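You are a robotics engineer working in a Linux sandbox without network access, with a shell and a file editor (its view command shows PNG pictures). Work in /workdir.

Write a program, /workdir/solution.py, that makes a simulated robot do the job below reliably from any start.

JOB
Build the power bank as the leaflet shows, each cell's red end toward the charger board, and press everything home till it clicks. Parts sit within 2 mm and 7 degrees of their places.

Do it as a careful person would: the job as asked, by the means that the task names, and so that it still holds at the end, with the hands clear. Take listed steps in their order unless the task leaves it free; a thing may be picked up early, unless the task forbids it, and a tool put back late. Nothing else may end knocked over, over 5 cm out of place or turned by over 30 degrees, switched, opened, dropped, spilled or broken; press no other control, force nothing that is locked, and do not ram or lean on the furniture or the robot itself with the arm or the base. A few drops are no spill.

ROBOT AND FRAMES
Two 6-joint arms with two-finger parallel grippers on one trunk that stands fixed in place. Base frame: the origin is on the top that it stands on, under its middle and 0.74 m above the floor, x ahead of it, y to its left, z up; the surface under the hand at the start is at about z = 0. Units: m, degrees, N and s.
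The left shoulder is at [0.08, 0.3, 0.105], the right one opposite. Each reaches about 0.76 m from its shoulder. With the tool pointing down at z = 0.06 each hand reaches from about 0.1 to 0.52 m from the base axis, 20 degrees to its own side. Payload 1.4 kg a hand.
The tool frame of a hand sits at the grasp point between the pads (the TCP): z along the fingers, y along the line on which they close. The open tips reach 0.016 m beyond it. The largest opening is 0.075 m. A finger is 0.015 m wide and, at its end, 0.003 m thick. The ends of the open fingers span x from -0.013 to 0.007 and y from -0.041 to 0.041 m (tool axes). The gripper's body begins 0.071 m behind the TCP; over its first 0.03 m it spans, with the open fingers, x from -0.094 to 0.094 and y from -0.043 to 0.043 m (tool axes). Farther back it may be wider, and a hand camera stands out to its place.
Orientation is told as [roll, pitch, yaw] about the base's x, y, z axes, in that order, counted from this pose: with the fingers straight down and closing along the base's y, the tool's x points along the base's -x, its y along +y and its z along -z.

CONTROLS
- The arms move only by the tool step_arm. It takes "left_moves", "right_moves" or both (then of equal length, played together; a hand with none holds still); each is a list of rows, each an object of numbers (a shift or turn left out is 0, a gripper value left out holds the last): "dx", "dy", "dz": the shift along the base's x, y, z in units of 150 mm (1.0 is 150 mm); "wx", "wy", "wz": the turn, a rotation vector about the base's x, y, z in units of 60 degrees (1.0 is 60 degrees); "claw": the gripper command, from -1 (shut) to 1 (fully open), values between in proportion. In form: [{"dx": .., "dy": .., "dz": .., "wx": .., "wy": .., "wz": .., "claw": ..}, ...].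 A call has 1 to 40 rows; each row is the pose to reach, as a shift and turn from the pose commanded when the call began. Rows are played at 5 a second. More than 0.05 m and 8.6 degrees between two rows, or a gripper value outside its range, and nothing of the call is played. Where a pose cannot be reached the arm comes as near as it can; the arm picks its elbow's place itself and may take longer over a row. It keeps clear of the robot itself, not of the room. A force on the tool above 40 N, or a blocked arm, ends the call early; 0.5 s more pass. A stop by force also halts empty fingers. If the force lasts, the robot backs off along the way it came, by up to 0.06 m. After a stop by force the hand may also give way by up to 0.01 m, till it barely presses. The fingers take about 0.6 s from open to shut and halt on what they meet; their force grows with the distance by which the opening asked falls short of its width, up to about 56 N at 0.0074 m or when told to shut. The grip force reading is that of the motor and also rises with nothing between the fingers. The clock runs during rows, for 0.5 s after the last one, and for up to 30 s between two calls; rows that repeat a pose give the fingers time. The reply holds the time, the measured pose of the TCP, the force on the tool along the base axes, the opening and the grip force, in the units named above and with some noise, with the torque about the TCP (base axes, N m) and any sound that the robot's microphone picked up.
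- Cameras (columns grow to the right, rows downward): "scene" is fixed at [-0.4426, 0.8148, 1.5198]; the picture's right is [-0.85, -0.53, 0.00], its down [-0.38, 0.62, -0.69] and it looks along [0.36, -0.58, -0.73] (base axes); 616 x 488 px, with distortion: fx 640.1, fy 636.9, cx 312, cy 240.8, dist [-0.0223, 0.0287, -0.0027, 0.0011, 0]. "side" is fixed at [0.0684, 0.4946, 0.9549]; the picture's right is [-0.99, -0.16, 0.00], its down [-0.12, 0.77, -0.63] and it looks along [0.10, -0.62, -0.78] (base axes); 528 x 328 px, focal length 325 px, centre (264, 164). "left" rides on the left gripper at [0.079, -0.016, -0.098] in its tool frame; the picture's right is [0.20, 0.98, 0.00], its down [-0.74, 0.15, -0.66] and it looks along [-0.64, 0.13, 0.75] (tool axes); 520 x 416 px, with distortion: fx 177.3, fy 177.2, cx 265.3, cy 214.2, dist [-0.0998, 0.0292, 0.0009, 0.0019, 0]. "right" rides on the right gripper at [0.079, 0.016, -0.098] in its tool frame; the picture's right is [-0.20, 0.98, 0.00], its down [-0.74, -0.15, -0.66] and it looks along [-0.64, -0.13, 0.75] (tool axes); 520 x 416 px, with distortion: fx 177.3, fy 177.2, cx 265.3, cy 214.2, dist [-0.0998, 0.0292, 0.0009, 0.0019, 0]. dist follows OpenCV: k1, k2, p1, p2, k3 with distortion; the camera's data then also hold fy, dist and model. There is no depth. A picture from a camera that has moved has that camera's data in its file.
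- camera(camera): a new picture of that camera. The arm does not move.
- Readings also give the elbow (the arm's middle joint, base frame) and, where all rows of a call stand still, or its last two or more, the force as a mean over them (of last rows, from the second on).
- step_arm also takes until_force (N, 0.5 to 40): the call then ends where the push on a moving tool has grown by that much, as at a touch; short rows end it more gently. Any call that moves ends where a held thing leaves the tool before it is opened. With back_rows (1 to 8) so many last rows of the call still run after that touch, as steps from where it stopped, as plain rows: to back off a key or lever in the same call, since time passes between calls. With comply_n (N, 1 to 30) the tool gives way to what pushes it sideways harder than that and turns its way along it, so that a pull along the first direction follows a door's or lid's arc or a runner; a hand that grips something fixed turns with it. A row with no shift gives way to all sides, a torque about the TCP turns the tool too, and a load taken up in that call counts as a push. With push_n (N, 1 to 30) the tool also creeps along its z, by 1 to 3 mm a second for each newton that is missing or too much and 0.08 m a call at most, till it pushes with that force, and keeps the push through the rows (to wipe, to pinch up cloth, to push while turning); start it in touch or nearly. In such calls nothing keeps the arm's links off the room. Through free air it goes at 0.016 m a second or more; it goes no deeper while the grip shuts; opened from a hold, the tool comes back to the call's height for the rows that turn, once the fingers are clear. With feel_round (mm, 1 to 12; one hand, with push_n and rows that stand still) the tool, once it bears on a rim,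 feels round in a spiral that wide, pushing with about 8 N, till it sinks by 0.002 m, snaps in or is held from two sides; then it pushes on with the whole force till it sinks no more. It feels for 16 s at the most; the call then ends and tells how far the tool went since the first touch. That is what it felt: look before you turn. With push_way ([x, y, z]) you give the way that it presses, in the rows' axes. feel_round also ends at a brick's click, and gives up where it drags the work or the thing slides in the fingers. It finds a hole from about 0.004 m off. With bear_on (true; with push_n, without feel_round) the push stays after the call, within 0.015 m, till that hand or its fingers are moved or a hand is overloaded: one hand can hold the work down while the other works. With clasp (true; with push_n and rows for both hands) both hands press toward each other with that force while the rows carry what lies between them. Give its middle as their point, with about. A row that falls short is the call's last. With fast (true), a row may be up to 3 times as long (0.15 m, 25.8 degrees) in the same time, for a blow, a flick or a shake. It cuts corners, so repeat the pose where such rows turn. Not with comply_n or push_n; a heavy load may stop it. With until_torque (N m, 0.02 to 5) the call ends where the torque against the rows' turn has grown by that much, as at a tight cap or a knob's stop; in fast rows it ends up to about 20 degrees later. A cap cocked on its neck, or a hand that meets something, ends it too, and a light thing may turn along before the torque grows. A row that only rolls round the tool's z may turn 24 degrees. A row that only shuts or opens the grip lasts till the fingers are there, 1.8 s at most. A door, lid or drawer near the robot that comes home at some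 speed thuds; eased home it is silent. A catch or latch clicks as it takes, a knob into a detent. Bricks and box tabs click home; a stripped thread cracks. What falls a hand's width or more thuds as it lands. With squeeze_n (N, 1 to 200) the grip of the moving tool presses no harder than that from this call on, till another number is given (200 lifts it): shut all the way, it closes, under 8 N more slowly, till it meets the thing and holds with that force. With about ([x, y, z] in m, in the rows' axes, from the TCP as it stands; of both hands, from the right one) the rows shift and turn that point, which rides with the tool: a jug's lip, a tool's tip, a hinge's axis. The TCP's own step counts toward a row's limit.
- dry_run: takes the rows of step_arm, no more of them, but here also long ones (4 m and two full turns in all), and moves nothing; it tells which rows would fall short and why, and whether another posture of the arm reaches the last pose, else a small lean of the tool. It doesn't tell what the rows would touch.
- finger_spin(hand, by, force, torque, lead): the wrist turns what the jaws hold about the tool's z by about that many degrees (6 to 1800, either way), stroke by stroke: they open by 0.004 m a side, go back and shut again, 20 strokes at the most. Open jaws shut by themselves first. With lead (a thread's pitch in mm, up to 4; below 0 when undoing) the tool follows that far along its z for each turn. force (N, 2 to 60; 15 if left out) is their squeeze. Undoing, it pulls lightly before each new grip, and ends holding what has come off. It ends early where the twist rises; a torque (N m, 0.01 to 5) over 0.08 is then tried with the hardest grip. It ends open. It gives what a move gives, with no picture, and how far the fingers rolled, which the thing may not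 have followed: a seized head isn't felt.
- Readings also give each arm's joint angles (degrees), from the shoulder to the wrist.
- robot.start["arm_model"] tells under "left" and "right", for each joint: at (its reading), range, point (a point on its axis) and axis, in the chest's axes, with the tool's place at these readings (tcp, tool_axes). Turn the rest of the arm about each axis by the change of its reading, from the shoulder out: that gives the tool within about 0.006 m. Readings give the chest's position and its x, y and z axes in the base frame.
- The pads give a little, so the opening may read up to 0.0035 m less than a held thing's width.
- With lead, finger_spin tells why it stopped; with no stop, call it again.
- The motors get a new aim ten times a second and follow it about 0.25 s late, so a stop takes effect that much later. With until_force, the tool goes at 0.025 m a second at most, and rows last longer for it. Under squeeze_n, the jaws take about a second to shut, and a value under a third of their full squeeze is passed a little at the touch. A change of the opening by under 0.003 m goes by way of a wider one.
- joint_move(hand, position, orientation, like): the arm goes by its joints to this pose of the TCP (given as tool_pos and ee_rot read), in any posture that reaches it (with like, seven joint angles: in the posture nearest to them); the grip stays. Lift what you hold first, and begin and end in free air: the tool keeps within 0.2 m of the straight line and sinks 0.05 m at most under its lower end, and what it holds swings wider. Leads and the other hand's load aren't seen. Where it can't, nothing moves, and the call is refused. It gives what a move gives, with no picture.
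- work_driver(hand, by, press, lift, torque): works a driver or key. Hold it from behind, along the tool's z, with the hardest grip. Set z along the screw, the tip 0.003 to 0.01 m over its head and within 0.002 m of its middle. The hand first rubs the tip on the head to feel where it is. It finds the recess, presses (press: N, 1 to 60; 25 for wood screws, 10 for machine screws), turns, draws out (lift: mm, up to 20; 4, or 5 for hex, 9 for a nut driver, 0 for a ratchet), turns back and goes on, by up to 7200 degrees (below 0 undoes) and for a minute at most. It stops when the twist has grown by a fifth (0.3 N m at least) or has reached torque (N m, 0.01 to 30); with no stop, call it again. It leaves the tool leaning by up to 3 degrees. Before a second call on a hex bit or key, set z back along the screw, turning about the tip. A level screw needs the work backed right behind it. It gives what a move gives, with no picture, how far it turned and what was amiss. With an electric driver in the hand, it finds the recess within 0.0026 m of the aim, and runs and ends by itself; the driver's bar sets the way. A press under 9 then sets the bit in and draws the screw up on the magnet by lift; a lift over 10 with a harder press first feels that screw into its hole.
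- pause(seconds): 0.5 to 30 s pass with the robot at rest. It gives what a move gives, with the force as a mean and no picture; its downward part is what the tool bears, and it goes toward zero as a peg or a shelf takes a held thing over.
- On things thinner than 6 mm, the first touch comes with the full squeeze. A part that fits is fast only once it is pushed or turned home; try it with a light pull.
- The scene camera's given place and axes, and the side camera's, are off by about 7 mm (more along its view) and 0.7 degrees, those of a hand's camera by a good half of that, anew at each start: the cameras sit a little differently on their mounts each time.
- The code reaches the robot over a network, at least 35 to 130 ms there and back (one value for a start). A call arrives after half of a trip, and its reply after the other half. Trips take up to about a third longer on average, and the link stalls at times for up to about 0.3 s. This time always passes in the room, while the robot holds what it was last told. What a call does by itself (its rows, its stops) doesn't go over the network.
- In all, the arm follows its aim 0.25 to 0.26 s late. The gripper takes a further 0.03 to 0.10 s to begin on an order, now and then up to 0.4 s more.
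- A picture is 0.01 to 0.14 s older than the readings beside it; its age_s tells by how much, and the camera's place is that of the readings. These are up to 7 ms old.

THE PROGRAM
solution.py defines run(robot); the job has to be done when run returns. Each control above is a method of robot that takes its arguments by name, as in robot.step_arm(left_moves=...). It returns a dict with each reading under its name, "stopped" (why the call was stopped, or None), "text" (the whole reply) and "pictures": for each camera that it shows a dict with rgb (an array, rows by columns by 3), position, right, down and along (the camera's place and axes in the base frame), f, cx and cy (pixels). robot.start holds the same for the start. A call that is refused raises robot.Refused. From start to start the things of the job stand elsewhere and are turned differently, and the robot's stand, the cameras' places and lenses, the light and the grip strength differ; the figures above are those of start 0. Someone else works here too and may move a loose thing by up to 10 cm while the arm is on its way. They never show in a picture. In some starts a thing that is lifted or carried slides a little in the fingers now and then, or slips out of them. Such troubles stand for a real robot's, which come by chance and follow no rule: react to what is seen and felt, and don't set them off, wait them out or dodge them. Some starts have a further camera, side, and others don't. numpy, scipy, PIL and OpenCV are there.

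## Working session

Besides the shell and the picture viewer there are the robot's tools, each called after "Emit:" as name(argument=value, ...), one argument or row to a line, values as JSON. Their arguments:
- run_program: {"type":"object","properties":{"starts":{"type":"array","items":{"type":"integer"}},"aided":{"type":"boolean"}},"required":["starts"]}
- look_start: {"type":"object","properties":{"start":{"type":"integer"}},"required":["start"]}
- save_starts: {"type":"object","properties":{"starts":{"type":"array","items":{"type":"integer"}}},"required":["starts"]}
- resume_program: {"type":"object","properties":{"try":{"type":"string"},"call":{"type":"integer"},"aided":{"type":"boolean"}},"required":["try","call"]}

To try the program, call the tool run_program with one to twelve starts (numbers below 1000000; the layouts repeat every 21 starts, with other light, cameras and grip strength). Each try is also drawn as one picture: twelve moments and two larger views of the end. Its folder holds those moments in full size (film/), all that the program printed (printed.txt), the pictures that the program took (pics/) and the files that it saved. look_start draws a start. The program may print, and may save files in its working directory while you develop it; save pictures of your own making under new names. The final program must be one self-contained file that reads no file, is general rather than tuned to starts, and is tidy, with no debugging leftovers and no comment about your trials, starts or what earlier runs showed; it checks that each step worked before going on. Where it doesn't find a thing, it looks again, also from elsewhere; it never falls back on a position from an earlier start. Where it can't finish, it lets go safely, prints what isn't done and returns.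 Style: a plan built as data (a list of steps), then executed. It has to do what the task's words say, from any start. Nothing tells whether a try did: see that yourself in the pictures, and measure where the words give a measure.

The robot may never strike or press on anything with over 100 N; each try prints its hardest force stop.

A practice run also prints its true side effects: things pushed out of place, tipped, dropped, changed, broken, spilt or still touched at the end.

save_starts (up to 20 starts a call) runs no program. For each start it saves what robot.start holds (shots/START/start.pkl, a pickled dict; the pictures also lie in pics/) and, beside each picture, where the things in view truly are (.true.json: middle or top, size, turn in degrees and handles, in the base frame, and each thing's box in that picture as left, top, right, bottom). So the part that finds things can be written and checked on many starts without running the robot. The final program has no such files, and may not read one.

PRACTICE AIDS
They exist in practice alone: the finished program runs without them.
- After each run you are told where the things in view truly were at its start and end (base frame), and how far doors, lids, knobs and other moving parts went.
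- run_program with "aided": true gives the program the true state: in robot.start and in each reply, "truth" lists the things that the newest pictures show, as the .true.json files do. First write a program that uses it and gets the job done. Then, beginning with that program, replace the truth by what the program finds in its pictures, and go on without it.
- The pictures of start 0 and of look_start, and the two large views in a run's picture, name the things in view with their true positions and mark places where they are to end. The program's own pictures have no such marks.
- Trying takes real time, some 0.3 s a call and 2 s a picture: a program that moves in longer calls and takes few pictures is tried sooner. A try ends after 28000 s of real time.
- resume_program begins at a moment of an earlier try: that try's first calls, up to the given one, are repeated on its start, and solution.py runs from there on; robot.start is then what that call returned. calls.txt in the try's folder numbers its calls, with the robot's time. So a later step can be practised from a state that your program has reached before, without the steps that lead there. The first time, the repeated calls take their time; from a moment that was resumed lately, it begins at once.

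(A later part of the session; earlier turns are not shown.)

Emit:
run_program(
  starts=[107,109,110,112,114,115,117,119,120,121,123,124],
  aided=true,
)

```text
start 107: the program ran to its end; ended at 304 s after 212 calls; force stops 0; side effects: none; picture: runs/047_start107/film.png
truly, at the start (base frame, m): white bank shell middle [0.247, -0.271, 0.012], turned -89.0 degrees; red contact strip middle [0.253, -0.044, 0.014], turned 1.0 degrees; yellow contact strip middle [0.299, -0.043, 0.014], turned 1.0 degrees; black contact strip middle [0.345, -0.043, 0.014], turned 1.0 degrees; charger board middle [0.166, -0.021, 0.018], turned -89.0 degrees; level display middle [0.415, -0.142, 0.008], turned 178.0 degrees; round green cell middle [0.118, -0.192, 0.009], turned -61.0 degrees; round green cell middle [0.214, -0.45, 0.015], turned -151.0 degrees; round green cell middle [0.496, -0.564, 0.009], turned -113.0 degrees; round green cell middle [0.28, -0.455, 0.014], turned -91.0 degrees; round green cell middle [0.215, -0.631, 0.009], turned -155.0 degrees; round green cell middle [0.076, -0.574, 0.009], turned -35.0 degrees; orange cell strap middle [0.186, -0.57, 0.013], turned -87.0 degrees; orange cell strap middle [0.286, -0.564, 0.013], turned -87.0 degrees; blue bank lid middle [0.361, -0.284, 0.019], turned -91.0 degrees; teal back cover middle [0.37, 0.29, 0.018], turned -90.0 degrees
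truly, at the end (base frame, m): white bank shell middle [0.247, -0.271, 0.012], turned -89.0 degrees; red contact strip middle [0.253, -0.044, 0.014], turned 1.0 degrees; yellow contact strip middle [0.299, -0.043, 0.014], turned 1.0 degrees; black contact strip middle [0.345, -0.043, 0.014], turned 1.0 degrees; charger board middle [0.166, -0.021, 0.018], turned -89.0 degrees; level display middle [0.415, -0.142, 0.008], turned 178.0 degrees; blue button cap middle [0.082, -0.074, 0.008], turned 166.0 degrees; round green cell middle [0.118, -0.192, 0.009], turned -61.0 degrees; round green cell middle [0.214, -0.45, 0.015], turned -151.0 degrees; round green cell middle [0.496, -0.564, 0.009], turned -113.0 degrees; round green cell middle [0.28, -0.455, 0.014], turned -91.0 degrees; round green cell middle [0.215, -0.631, 0.009], turned -155.0 degrees; round green cell middle [0.076, -0.574, 0.009], turned -35.0 degrees; orange cell strap middle [0.186, -0.57, 0.013], turned -87.0 degrees; orange cell strap middle [0.286, -0.564, 0.013], turned -87.0 degrees; blue bank lid middle [0.361, -0.284, 0.019], turned -91.0 degrees
charger board: no board is to be seen within reach
charger board: no board is to be seen within reach
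charger board: no board is to be seen within reach
calls 212 sim 304 real 452 cpu 129

start 109: the program ran to its end; ended at 1289 s after 835 calls; force stops 0; side effects: none; picture: runs/047_start109/film.png
truly, at the start (base frame, m): white bank shell middle [0.28, -0.32, 0.012], turned -90.0 degrees; red contact strip middle [0.32, -0.115, 0.014], turned -3.0 degrees; yellow contact strip middle [0.366, -0.117, 0.014], turned -3.0 degrees; black contact strip middle [0.412, -0.12, 0.014], turned -3.0 degrees; charger board middle [0.236, -0.086, 0.018], turned -93.0 degrees; level display middle [0.145, -0.237, 0.008], turned -154.0 degrees; blue button cap middle [0.37, -0.459, 0.013], turned -122.0 degrees; round green cell middle [0.346, -0.541, 0.014], turned -59.0 degrees; round green cell middle [0.15, -0.597, 0.009], turned -33.0 degrees; round green cell middle [0.139, -0.423, 0.009], turned -158.0 degrees; round green cell middle [0.142, -0.504, 0.009], turned -101.0 degrees; round green cell middle [0.456, -0.628, 0.009], turned 88.0 degrees; round green cell middle [0.426, -0.537, 0.014], turned 130.0 degrees; orange cell strap middle [0.271, -0.62, 0.013], turned -93.0 degrees; orange cell strap middle [0.371, -0.626, 0.013], turned -93.0 degrees; blue bank lid middle [0.373, -0.343, 0.019], turned -91.0 degrees
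truly, at the end (base frame, m): white bank shell middle [0.28, -0.308, 0.012], turned -91.0 degrees; charger board middle [0.281, -0.234, 0.013], turned -91.0 degrees; level display middle [0.284, -0.234, 0.017], turned 89.0 degrees; blue button cap middle [0.269, -0.24, 0.02], turned -19.0 degrees; round green cell middle [0.28, -0.287, 0.013], turned -91.0 degrees; round green cell middle [0.302, -0.287, 0.013], turned -91.0 degrees; round green cell middle [0.301, -0.357, 0.013], turned -91.0 degrees; round green cell middle [0.257, -0.356, 0.013], turned -91.0 degrees; orange cell strap middle [0.28, -0.287, 0.021], turned -91.0 degrees; orange cell strap middle [0.279, -0.357, 0.021], turned -91.0 degrees; blue bank lid middle [0.28, -0.308, 0.024], turned -91.0 degrees; teal back cover middle [0.42, 0.24, 0.018], turned -90.0 degrees; blue parts rest middle [0.42, 0.24, 0.01], turned -90.0 degrees; open handset middle [0.29, 0.24, 0.014], turned -90.0 degrees; blue parts rest middle [0.34, 0.425, 0.007], turned -90.0 degrees; black parts rest middle [0.312, -0.115, 0.007], turned -93.0 degrees
calls 835 sim 1289 real 1459 cpu 81

start 110: the program ran to its end; ended at 485 s after 390 calls; force stops 0; side effects: none; picture: runs/047_start110/film.png
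truly, at the start (base frame, m): white bank shell middle [0.293, -0.294, 0.012], turned -91.0 degrees; red contact strip middle [0.385, -0.104, 0.014], turned 11.0 degrees; yellow contact strip middle [0.43, -0.095, 0.014], turned 11.0 degrees; black contact strip middle [0.475, -0.086, 0.014], turned 11.0 degrees; charger board middle [0.296, -0.096, 0.018], turned -79.0 degrees; level display middle [0.138, -0.313, 0.008], turned -127.0 degrees; blue button cap middle [0.483, -0.305, 0.008], turned 37.0 degrees; round green cell middle [0.192, -0.414, 0.009], turned 164.0 degrees; round green cell middle [0.383, -0.485, 0.014], turned -81.0 degrees; round green cell middle [0.095, -0.458, 0.009], turned 130.0 degrees; round green cell middle [0.179, -0.251, 0.009], turned -123.0 degrees; round green cell middle [0.27, -0.7, 0.009], turned -165.0 degrees; round green cell middle [0.479, -0.605, 0.009], turned 91.0 degrees; orange cell strap middle [0.17, -0.617, 0.013], turned -101.0 degrees; orange cell strap middle [0.268, -0.635, 0.013], turned -101.0 degrees; blue bank lid middle [0.407, -0.325, 0.019], turned -98.0 degrees
truly, at the end (base frame, m): white bank shell middle [0.292, -0.294, 0.012], turned -90.0 degrees; red contact strip middle [0.385, -0.104, 0.014], turned 11.0 degrees; yellow contact strip middle [0.43, -0.095, 0.014], turned 11.0 degrees; black contact strip middle [0.475, -0.086, 0.014], turned 11.0 degrees; charger board middle [0.291, -0.22, 0.013], turned -90.0 degrees; level display middle [0.138, -0.313, 0.008], turned -127.0 degrees; blue button cap middle [0.293, -0.26, 0.008], turned 15.0 degrees; round green cell middle [0.192, -0.414, 0.009], turned 164.0 degrees; round green cell middle [0.383, -0.485, 0.014], turned -81.0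 degrees; round green cell middle [0.095, -0.458, 0.009], turned 130.0 degrees; round green cell middle [0.179, -0.251, 0.009], turned -123.0 degrees; round green cell middle [0.27, -0.7, 0.009], turned -165.0 degrees; round green cell middle [0.479, -0.605, 0.009], turned 91.0 degrees; orange cell strap middle [0.268, -0.635, 0.013], turned -101.0 degrees; blue bank lid middle [0.407, -0.325, 0.019], turned -98.0 degrees; teal back cover middle [0.42, 0.24, 0.018], turned -90.0 degrees
button cap: stopped in row 19 (right hand): the held thing left the tool; the commanded pose is now the measured one
button cap: no cap is to be seen within reach
button cap: no cap is to be seen within reach
button cap: no cap is to be seen within reach
calls 390 sim 485 real 756 cpu 109

start 112: the program ran to its end; ended at 1491 s after 930 calls; force stops 0; side effects: none; picture: runs/047_start112/film.png
truly, at the start (base frame, m): white bank shell middle [0.248, -0.208, 0.012], turned 88.0 degrees; red contact strip middle [0.385, -0.02, 0.014], turned 8.0 degrees; yellow contact strip middle [0.43, -0.013, 0.014], turned 8.0 degrees; black contact strip middle [0.476, -0.007, 0.014], turned 8.0 degrees; charger board middle [0.296, -0.007, 0.018], turned -82.0 degrees; level display middle [0.087, -0.16, 0.008], turned -175.0 degrees; blue button cap middle [0.417, -0.348, 0.004], turned -4.0 degrees; round green cell middle [0.133, -0.229, 0.009], turned 94.0 degrees; round green cell middle [0.151, -0.39, 0.009], turned -132.0 degrees; round green cell middle [0.133, -0.478, 0.009], turned -15.0 degrees; round green cell middle [0.274, -0.323, 0.009], turned -38.0 degrees; round green cell middle [0.497, -0.189, 0.009], turned 91.0 degrees; round green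 cell middle [0.505, -0.422, 0.009], turned 122.0 degrees; orange cell strap middle [0.313, -0.562, 0.013], turned -81.0 degrees; orange cell strap middle [0.412, -0.547, 0.013], turned -81.0 degrees; blue bank lid middle [0.397, -0.222, 0.019], turned -91.0 degrees
truly, at the end (base frame, m): white bank shell middle [0.246, -0.206, 0.012], turned 88.0 degrees; red contact strip middle [0.244, -0.262, 0.012], turned -92.0 degrees; yellow contact strip middle [0.246, -0.192, 0.012], turned -91.0 degrees; black contact strip middle [0.248, -0.122, 0.012], turned -92.0 degrees; charger board middle [0.243, -0.279, 0.013], turned 88.0 degrees; level display middle [0.24, -0.279, 0.017], turned 88.0 degrees; blue button cap middle [0.255, -0.274, 0.02], turned 155.0 degrees; round green cell middle [0.267, -0.228, 0.013], turned 88.0 degrees; round green cell middle [0.247, -0.157, 0.013], turned 88.0 degrees; round green cell middle [0.223, -0.226, 0.013], turned 89.0 degrees; round green cell middle [0.245, -0.227, 0.013], turned 88.0 degrees; round green cell middle [0.225, -0.156, 0.013], turned 88.0 degrees; orange cell strap middle [0.245, -0.227, 0.021], turned -92.0 degrees; orange cell strap middle [0.247, -0.157, 0.021], turned -92.0 degrees; blue bank lid middle [0.246, -0.206, 0.024], turned 88.0 degrees; teal back cover middle [0.42, 0.34, 0.018], turned -90.0 degrees
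button cap: stopped in row 26 (right hand): the held thing left the tool; the commanded pose is now the measured one
calls 930 sim 1490 real 1672 cpu 157

start 114: the program ran to its end; ended at 1756 s after 1063 calls; force stops 0; side effects: none; picture: runs/047_start114/film.png
truly, at the start (base frame, m): white bank shell middle [0.242, -0.303, 0.012], turned -4.0 degrees; red contact strip middle [0.348, -0.13, 0.014], turned 0.0 degrees; yellow contact strip middle [0.394, -0.13, 0.014], turned 0.0 degrees; black contact strip middle [0.44, -0.13, 0.014], turned 0.0 degrees; charger board middle [0.262, -0.105, 0.018], turned -90.0 degrees; level display middle [0.125, -0.333, 0.008], turned -65.0 degrees; blue button cap middle [0.35, -0.056, 0.008], turned 86.0 degrees; round green cell middle [0.412, -0.689, 0.009], turned -64.0 degrees; round green cell middle [0.248, -0.232, 0.009], turned -12.0 degrees; round green cell middle [0.117, -0.453, 0.009], turned 20.0 degrees; round green cell middle [0.272, -0.385, 0.009], turned 23.0 degrees; round green cell middle [0.241, -0.418, 0.009], turned -158.0 degrees; round green cell middle [0.322, -0.692, 0.009], turned -158.0 degrees; orange cell strap middle [0.309, -0.612, 0.013], turned -87.0 degrees; orange cell strap middle [0.408, -0.606, 0.013], turned -87.0 degrees; blue bank lid middle [0.413, -0.348, 0.019], turned -89.0 degrees
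truly, at the end (base frame, m): white bank shell middle [0.099, -0.539, 0.012], turned 4.0 degrees; red contact strip middle [0.043, -0.542, 0.012], turned -176.0 degrees; yellow contact strip middle [0.113, -0.538, 0.012], turned -176.0 degrees; black contact strip middle [0.183, -0.533, 0.012], turned -176.0 degrees; charger board middle [0.026, -0.544, 0.013], turned 4.0 degrees; round green cell middle [0.146, -0.514, 0.013], turned 4.0 degrees; round green cell middle [0.148, -0.536, 0.013], turned 4.0 degrees; round green cell middle [0.077, -0.518, 0.013], turned 4.0 degrees; round green cell middle [0.078, -0.54, 0.013], turned 4.0 degrees; round green cell middle [0.079, -0.562, 0.013], turned 4.0 degrees; round green cell middle [0.149, -0.558, 0.013], turned 4.0 degrees; orange cell strap middle [0.078, -0.54, 0.021], turned -177.0 degrees; orange cell strap middle [0.148, -0.536, 0.021], turned -176.0 degrees; blue bank lid middle [0.099, -0.539, 0.024], turned 4.0 degrees; teal back cover middle [0.42, 0.24, 0.018], turned -90.0 degrees; blue parts rest middle [0.42, 0.24, 0.01], turned -90.0 degrees
calls 1063 sim 1756 real 2118 cpu 263

start 115: the program ran to its end; ended at 1093 s after 770 calls; force stops 0; side effects: none; picture: runs/047_start115/film.png
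truly, at the start (base frame, m): white bank shell middle [0.272, -0.325, 0.012], turned -98.0 degrees; red contact strip middle [0.348, -0.13, 0.014], turned 0.0 degrees; yellow contact strip middle [0.394, -0.13, 0.014], turned 0.0 degrees; black contact strip middle [0.44, -0.13, 0.014], turned 0.0 degrees; charger board middle [0.262, -0.105, 0.018], turned -90.0 degrees; level display middle [0.133, -0.277, 0.008], turned -156.0 degrees; blue button cap middle [0.411, -0.05, 0.008], turned -76.0 degrees; round green cell middle [0.177, -0.408, 0.009], turned 60.0 degrees; round green cell middle [0.112, -0.582, 0.009], turned -13.0 degrees; round green cell middle [0.284, -0.207, 0.009], turned 1.0 degrees; round green cell middle [0.474, -0.639, 0.009], turned 179.0 degrees; round green cell middle [0.272, -0.505, 0.015], turned -136.0 degrees; round green cell middle [0.485, -0.329, 0.009], turned -111.0 degrees; orange cell strap middle [0.269, -0.676, 0.013], turned -67.0 degrees; orange cell strap middle [0.361, -0.636, 0.013], turned -67.0 degrees; blue bank lid middle [0.402, -0.313, 0.019], turned -90.0 degrees
truly, at the end (base frame, m): white bank shell middle [0.27, -0.321, 0.012], turned -96.0 degrees; red contact strip middle [0.276, -0.266, 0.012], turned -96.0 degrees; yellow contact strip middle [0.268, -0.335, 0.012], turned -96.0 degrees; black contact strip middle [0.261, -0.405, 0.012], turned -96.0 degrees; charger board middle [0.278, -0.248, 0.013], turned -96.0 degrees; level display middle [0.281, -0.249, 0.017], turned -95.0 degrees; blue button cap middle [0.266, -0.252, 0.02], turned -80.0 degrees; round green cell middle [0.272, -0.3, 0.013], turned -97.0 degrees; round green cell middle [0.264, -0.37, 0.013], turned -96.0 degrees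; round green cell middle [0.25, -0.298, 0.013], turned -96.0 degrees; round green cell middle [0.286, -0.372, 0.013], turned -96.0 degrees; round green cell middle [0.294, -0.303, 0.013], turned -96.0 degrees; round green cell middle [0.242, -0.368, 0.013], turned -96.0 degrees; orange cell strap middle [0.264, -0.37, 0.021], turned -96.0 degrees; blue bank lid middle [0.27, -0.321, 0.024], turned -96.0 degrees; teal back cover middle [0.42, 0.24, 0.018], turned -90.0 degrees
calls 770 sim 1093 real 1288 cpu 87

start 117: the program ran to its end; ended at 1241 s after 832 calls; force stops 0; side effects: none; picture: runs/047_start117/film.png
truly, at the start (base frame, m): white bank shell middle [0.286, -0.251, 0.012], turned -81.0 degrees; red contact strip middle [0.36, -0.076, 0.014], turned -3.0 degrees; yellow contact strip middle [0.406, -0.078, 0.014], turned -3.0 degrees; black contact strip middle [0.452, -0.08, 0.014], turned -3.0 degrees; charger board middle [0.276, -0.046, 0.018], turned -93.0 degrees; level display middle [0.38, -0.15, 0.008], turned -166.0 degrees; blue button cap middle [0.337, -0.088, 0.013], turned 157.0 degrees; round green cell middle [0.299, -0.641, 0.009], turned 11.0 degrees; round green cell middle [0.295, -0.455, 0.014], turned 84.0 degrees; round green cell middle [0.476, -0.305, 0.009], turned -95.0 degrees; round green cell middle [0.141, -0.465, 0.009], turned 168.0 degrees; round green cell middle [0.177, -0.337, 0.009], turned -68.0 degrees; round green cell middle [0.441, -0.504, 0.016], turned 83.0 degrees; orange cell strap middle [0.199, -0.576, 0.013], turned -89.0 degrees; orange cell strap middle [0.299, -0.574, 0.013], turned -89.0 degrees; blue bank lid middle [0.401, -0.282, 0.019], turned -86.0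 degrees
truly, at the end (base frame, m): white bank shell middle [0.279, -0.243, 0.012], turned -78.0 degrees; red contact strip middle [0.267, -0.188, 0.012], turned -78.0 degrees; yellow contact strip middle [0.281, -0.257, 0.012], turned -78.0 degrees; black contact strip middle [0.296, -0.325, 0.012], turned -78.0 degrees; charger board middle [0.264, -0.171, 0.013], turned -78.0 degrees; level display middle [0.267, -0.17, 0.017], turned 102.0 degrees; round green cell middle [0.267, -0.296, 0.013], turned -78.0 degrees; round green cell middle [0.296, -0.218, 0.013], turned -78.0 degrees; round green cell middle [0.275, -0.223, 0.013], turned -79.0 degrees; round green cell middle [0.289, -0.291, 0.013], turned -78.0 degrees; orange cell strap middle [0.289, -0.291, 0.021], turned -79.0 degrees; orange cell strap middle [0.275, -0.223, 0.021], turned -79.0 degrees; blue bank lid middle [0.279, -0.243, 0.025], turned -79.0 degrees; teal back cover middle [0.42, 0.29, 0.018], turned -90.0 degrees; blue parts rest middle [0.42, 0.29, 0.01], turned -90.0 degrees; open handset middle [0.29, 0.29, 0.014], turned -90.0 degrees
calls 832 sim 1241 real 1397 cpu 80

start 119: the program ran to its end; ended at 1224 s after 811 calls; force stops 0; side effects: none; picture: runs/047_start119/film.png
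truly, at the start (base frame, m): white bank shell middle [0.282, -0.311, 0.012], turned -86.0 degrees; red contact strip middle [0.368, -0.119, 0.014], turned 4.0 degrees; yellow contact strip middle [0.414, -0.115, 0.014], turned 4.0 degrees; black contact strip middle [0.46, -0.112, 0.014], turned 4.0 degrees; charger board middle [0.281, -0.1, 0.018], turned -86.0 degrees; level display middle [0.15, -0.347, 0.008], turned 166.0 degrees; blue button cap middle [0.276, -0.464, 0.013], turned -12.0 degrees; round green cell middle [0.491, -0.592, 0.009], turned -89.0 degrees; round green cell middle [0.117, -0.528, 0.009], turned 92.0 degrees; round green cell middle [0.297, -0.603, 0.009], turned -175.0 degrees; round green cell middle [0.189, -0.42, 0.009], turned 39.0 degrees; round green cell middle [0.149, -0.431, 0.009], turned -118.0 degrees; round green cell middle [0.457, -0.471, 0.014], turned 103.0 degrees; orange cell strap middle [0.199, -0.667, 0.013], turned -76.0 degrees; orange cell strap middle [0.296, -0.642, 0.013], turned -76.0 degrees; blue bank lid middle [0.388, -0.321, 0.019], turned -97.0 degrees
truly, at the end (base frame, m): white bank shell middle [0.281, -0.304, 0.012], turned -86.0 degrees; red contact strip middle [0.277, -0.248, 0.012], turned -86.0 degrees; yellow contact strip middle [0.282, -0.317, 0.012], turned -86.0 degrees; black contact strip middle [0.287, -0.388, 0.012], turned -86.0 degrees; charger board middle [0.276, -0.23, 0.013], turned -86.0 degrees; level display middle [0.279, -0.23, 0.017], turned -86.0 degrees; blue button cap middle [0.265, -0.237, 0.02], turned 108.0 degrees; round green cell middle [0.306, -0.351, 0.013], turned -86.0 degrees; round green cell middle [0.302, -0.281, 0.013], turned -86.0 degrees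; round green cell middle [0.284, -0.353, 0.013], turned -86.0 degrees; round green cell middle [0.258, -0.284, 0.013], turned -86.0 degrees; round green cell middle [0.28, -0.283, 0.013], turned -86.0 degrees; round green cell middle [0.262, -0.354, 0.013], turned -86.0 degrees; orange cell strap middle [0.284, -0.353, 0.021], turned -86.0 degrees; orange cell strap middle [0.28, -0.283, 0.021], turned -86.0 degrees; blue bank lid middle [0.281, -0.304, 0.024], turned -86.0 degrees
calls 811 sim 1224 real 1366 cpu 81

start 120: the program ran to its end; ended at 2016 s after 1186 calls; force stops 0; side effects: none; picture: runs/047_start120/film.png
truly, at the start (base frame, m): white bank shell middle [0.29, -0.206, 0.012], turned -89.0 degrees; red contact strip middle [0.339, -0.027, 0.014], turned 3.0 degrees; yellow contact strip middle [0.385, -0.025, 0.014], turned 3.0 degrees; black contact strip middle [0.431, -0.022, 0.014], turned 3.0 degrees; charger board middle [0.251, -0.007, 0.018], turned -87.0 degrees; level display middle [0.194, -0.151, 0.008], turned -171.0 degrees; blue button cap middle [0.473, -0.053, 0.008], turned 88.0 degrees; round green cell middle [0.17, -0.569, 0.009], turned 134.0 degrees; round green cell middle [0.155, -0.05, 0.009], turned 82.0 degrees; round green cell middle [0.311, -0.322, 0.009], turned -145.0 degrees; round green cell middle [0.192, -0.31, 0.009], turned -151.0 degrees; round green cell middle [0.491, -0.402, 0.009], turned 110.0 degrees; round green cell middle [0.489, -0.52, 0.009], turned -102.0 degrees; orange cell strap middle [0.271, -0.546, 0.013], turned -110.0 degrees; orange cell strap middle [0.366, -0.579, 0.013], turned -110.0 degrees; blue bank lid middle [0.415, -0.217, 0.019], turned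 -112.0 degrees
truly, at the end (base frame, m): white bank shell middle [0.288, -0.207, 0.012], turned -89.0 degrees; red contact strip middle [0.287, -0.151, 0.012], turned -89.0 degrees; yellow contact strip middle [0.288, -0.221, 0.012], turned -88.0 degrees; black contact strip middle [0.289, -0.291, 0.012], turned -89.0 degrees; charger board middle [0.286, -0.133, 0.013], turned -89.0 degrees; level display middle [0.289, -0.133, 0.017], turned 91.0 degrees; blue button cap middle [0.275, -0.139, 0.02], turned 126.0 degrees; round green cell middle [0.287, -0.186, 0.013], turned -89.0 degrees; round green cell middle [0.289, -0.256, 0.013], turned -89.0 degrees; round green cell middle [0.265, -0.186, 0.013], turned -89.0 degrees; round green cell middle [0.309, -0.185, 0.013], turned -89.0 degrees; round green cell middle [0.267, -0.256, 0.013], turned -89.0 degrees; round green cell middle [0.311, -0.255, 0.013], turned -88.0 degrees; orange cell strap middle [0.287, -0.186, 0.021], turned -89.0 degrees; blue bank lid middle [0.288, -0.207, 0.024], turned -89.0 degrees; teal back cover middle [0.42, 0.34, 0.018], turned -90.0 degrees
yellow strip: the grip on the yellow strip failed
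black strip: the black strip has moved
calls 1186 sim 2015 real 2284 cpu 253

start 121: the program ran to its end; ended at 1249 s after 850 calls; force stops 0; side effects: none; picture: runs/047_start121/film.png
truly, at the start (base frame, m): white bank shell middle [0.24, -0.282, 0.012], turned 0.0 degrees; red contact strip middle [0.32, -0.114, 0.014], turned -13.0 degrees; yellow contact strip middle [0.365, -0.124, 0.014], turned -13.0 degrees; black contact strip middle [0.41, -0.134, 0.014], turned -13.0 degrees; charger board middle [0.242, -0.07, 0.018], turned -103.0 degrees; level display middle [0.169, -0.466, 0.008], turned -97.0 degrees; blue button cap middle [0.27, -0.373, 0.008], turned -59.0 degrees; round green cell middle [0.236, -0.545, 0.014], turned 73.0 degrees; round green cell middle [0.127, -0.68, 0.009], turned -12.0 degrees; round green cell middle [0.303, -0.379, 0.009], turned -87.0 degrees; round green cell middle [0.482, -0.343, 0.009], turned 82.0 degrees; round green cell middle [0.515, -0.638, 0.009], turned -139.0 degrees; round green cell middle [0.114, -0.518, 0.009], turned 163.0 degrees; orange cell strap middle [0.246, -0.679, 0.013], turned -75.0 degrees; orange cell strap middle [0.342, -0.653, 0.013], turned -75.0 degrees; blue bank lid middle [0.404, -0.316, 0.019], turned -90.0 degrees
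truly, at the end (base frame, m): white bank shell middle [0.244, -0.289, 0.012], turned 62.0 degrees; red contact strip middle [0.218, -0.339, 0.012], turned -118.0 degrees; yellow contact strip middle [0.25, -0.277, 0.012], turned -118.0 degrees; black contact strip middle [0.283, -0.215, 0.012], turned -118.0 degrees; charger board middle [0.209, -0.354, 0.013], turned 62.0 degrees; level display middle [0.206, -0.353, 0.017], turned -118.0 degrees; blue button cap middle [0.222, -0.355, 0.02], turned -25.0 degrees; round green cell middle [0.286, -0.257, 0.013], turned 62.0 degrees; round green cell middle [0.234, -0.308, 0.013], turned 62.0 degrees; round green cell middle [0.253, -0.318, 0.013], turned 62.0 degrees; round green cell middle [0.247, -0.236, 0.013], turned 62.0 degrees; round green cell middle [0.267, -0.246, 0.013], turned 62.0 degrees; blue bank lid middle [0.244, -0.289, 0.024], turned 62.0 degrees; teal back cover middle [0.42, 0.24, 0.018], turned -90.0 degrees; blue parts rest middle [0.42, 0.24, 0.01], turned -90.0 degrees; open handset middle [0.29, 0.24, 0.014], turned -90.0 degrees
calls 850 sim 1249 real 1410 cpu 89

start 123: the program ran to its end; ended at 1170 s after 828 calls; force stops 0; side effects: none; picture: runs/047_start123/film.png
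truly, at the start (base frame, m): white bank shell middle [0.281, -0.307, 0.012], turned -105.0 degrees; red contact strip middle [0.352, -0.098, 0.014], turned -1.0 degrees; yellow contact strip middle [0.398, -0.099, 0.014], turned -1.0 degrees; black contact strip middle [0.444, -0.1, 0.014], turned -1.0 degrees; charger board middle [0.266, -0.071, 0.018], turned -91.0 degrees; level display middle [0.155, -0.14, 0.008], turned -140.0 degrees; blue button cap middle [0.496, -0.161, 0.008], turned 101.0 degrees; round green cell middle [0.258, -0.48, 0.015], turned 12.0 degrees; round green cell middle [0.151, -0.362, 0.009], turned 167.0 degrees; round green cell middle [0.135, -0.59, 0.009], turned 119.0 degrees; round green cell middle [0.335, -0.617, 0.009], turned 176.0 degrees; round green cell middle [0.448, -0.561, 0.014], turned -81.0 degrees; round green cell middle [0.146, -0.431, 0.009], turned 13.0 degrees; orange cell strap middle [0.264, -0.639, 0.013], turned -112.0 degrees; orange cell strap middle [0.357, -0.676, 0.013], turned -112.0 degrees; blue bank lid middle [0.408, -0.311, 0.019], turned -100.0 degrees
truly, at the end (base frame, m): white bank shell middle [0.281, -0.3, 0.012], turned -106.0 degrees; red contact strip middle [0.295, -0.246, 0.012], turned -106.0 degrees; yellow contact strip middle [0.277, -0.314, 0.012], turned -106.0 degrees; black contact strip middle [0.258, -0.381, 0.012], turned -106.0 degrees; charger board middle [0.301, -0.229, 0.013], turned -105.0 degrees; level display middle [0.304, -0.23, 0.017], turned 74.0 degrees; round green cell middle [0.246, -0.341, 0.013], turned -106.0 degrees; round green cell middle [0.287, -0.28, 0.013], turned -106.0 degrees; round green cell middle [0.268, -0.347, 0.013], turned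 -106.0 degrees; round green cell middle [0.308, -0.286, 0.013], turned -106.0 degrees; round green cell middle [0.265, -0.274, 0.013], turned -106.0 degrees; orange cell strap middle [0.268, -0.347, 0.021], turned -106.0 degrees; orange cell strap middle [0.287, -0.28, 0.021], turned -106.0 degrees; blue bank lid middle [0.281, -0.3, 0.025], turned -106.0 degrees; teal back cover middle [0.42, 0.24, 0.018], turned -90.0 degrees; blue parts rest middle [0.42, 0.24, 0.01], turned -90.0 degrees
left cell of the second row: stopped in row 7 (right hand): the held thing left the tool; the commanded pose is now the measured one
left cell of the second row: stopped in row 6 (right hand): the held thing left the tool; the commanded pose is now the measured one
calls 828 sim 1170 real 1362 cpu 110

start 124: the program ran to its end; ended at 1185 s after 786 calls; force stops 0; side effects: none; picture: runs/047_start124/film.png
truly, at the start (base frame, m): white bank shell middle [0.222, -0.244, 0.012], turned -88.0 degrees; red contact strip middle [0.293, -0.054, 0.014], turned -6.0 degrees; yellow contact strip middle [0.339, -0.058, 0.014], turned -6.0 degrees; black contact strip middle [0.384, -0.063, 0.014], turned -6.0 degrees; charger board middle [0.21, -0.02, 0.018], turned -96.0 degrees; level display middle [0.165, -0.368, 0.008], turned -84.0 degrees; blue button cap middle [0.126, -0.204, 0.008], turned 29.0 degrees; round green cell middle [0.059, -0.506, 0.009], turned -58.0 degrees; round green cell middle [0.283, -0.629, 0.009], turned -140.0 degrees; round green cell middle [0.386, -0.43, 0.016], turned 44.0 degrees; round green cell middle [0.422, -0.619, 0.009], turned 147.0 degrees; round green cell middle [0.125, -0.627, 0.009], turned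 -32.0 degrees; round green cell middle [0.427, -0.183, 0.009], turned -102.0 degrees; orange cell strap middle [0.315, -0.566, 0.013], turned -90.0 degrees; blue bank lid middle [0.345, -0.267, 0.019], turned -96.0 degrees; teal back cover middle [0.37, 0.29, 0.018], turned -90.0 degrees
truly, at the end (base frame, m): white bank shell middle [0.216, -0.239, 0.012], turned -85.0 degrees; red contact strip middle [0.212, -0.183, 0.012], turned -85.0 degrees; yellow contact strip middle [0.218, -0.253, 0.012], turned -85.0 degrees; black contact strip middle [0.223, -0.323, 0.012], turned -85.0 degrees; charger board middle [0.211, -0.166, 0.013], turned -86.0 degrees; level display middle [0.214, -0.166, 0.017], turned -85.0 degrees; round green cell middle [0.215, -0.218, 0.013], turned -85.0 degrees; round green cell middle [0.242, -0.286, 0.013], turned -85.0 degrees; round green cell middle [0.193, -0.22, 0.013], turned -85.0 degrees; round green cell middle [0.237, -0.217, 0.013], turned -86.0 degrees; blue bank lid middle [0.216, -0.239, 0.024], turned -85.0 degrees; teal back cover middle [0.37, 0.29, 0.018], turned -90.0 degrees; blue parts rest middle [0.37, 0.29, 0.01], turned -90.0 degrees; black parts rest middle [0.346, -0.257, 0.01], turned -96.0 degrees; phone leaflet middle [0.569, 0.29, 0.133], turned -90.0 degrees; open handset middle [0.24, 0.29, 0.014], turned -90.0 degrees
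calls 786 sim 1185 real 1345 cpu 80
```

```bash
cd /workdir; ls; wc -l src/*.py; cat solution.py
```

```text
pics
runs
shots
solution.py
src
start0
w
   148 src/a_geom.py
   258 src/b_shapes.py
   266 src/c_vision.py
   233 src/d_arm.py
   169 src/e_kit.py
   123 src/f_room.py
   177 src/g_grips.py
   386 src/h_bench.py
   429 src/i_work.py
    48 src/j_plan.py
  2237 total
import sys; sys.path.insert(0,'/workdir/w')
from hook import *
@guarded
def run(robot):
    b=start(robot); b.get_bearings(); save(b,0); explore(b)
```

```bash
cd /workdir; python w/sum.py 047 2>&1 | tail -80
```

```text
== start 107 steps 0 calls 211 sim 304
  ..117:no board is to be seen within reach; 162:no board is to be seen within reach; 206:no board is to be seen within reach; FAILED
== start 109 steps 15 calls 834 sim 1289

== start 110 steps 1 calls 389 sim 485
  ..161:find_shell; 173:examine; 198:put_down; 198:STOP the held thing left the tool; the comma; 259:no cap is to be seen within reach; 322:no cap is to be seen within reach; 384:no cap is to be seen within reach; FAILED
== start 112 steps 15 calls 929 sim 1490
  2 button cap: 134:put_down; 134:STOP the held thing left the tool; the comma; 166:put_down
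  6 black strip: 385:gone; 437:find_shell; 452:examine
  8 right cell: 529:put_down
  12 left cell: 748:put_down
== start 114 steps 15 calls 1062 sim 1756
  1 charger board: 78:find_shell; 96:put_down
  3 display shell: 233:put_down
  9 left cell: 613:find_shell; 625:examine; 676:find_shell; 688:examine; 717:put_down
== start 115 steps 15 calls 769 sim 1093
  2 button cap: 156:POP
== start 117 steps 15 calls 831 sim 1241

== start 119 steps 15 calls 810 sim 1224

== start 120 steps 15 calls 1185 sim 2015
  5 yellow strip: 324:the grip on the yellow strip failed
  6 black strip: 457:find_shell; 472:examine; 506:put_down; 523:the black strip has moved; 534:gone; 562:put_down; 594:put_down; 623:put_down; 652:put_down
== start 121 steps 15 calls 849 sim 1249
  1 charger board: 78:find_shell; 97:put_down
== start 123 steps 15 calls 827 sim 1170
  12 left cell: 609:STOP the held thing left the tool; the comma; 621:gone; 645:STOP the held thing left the tool; the comma
== start 124 steps 15 calls 785 sim 1185
```

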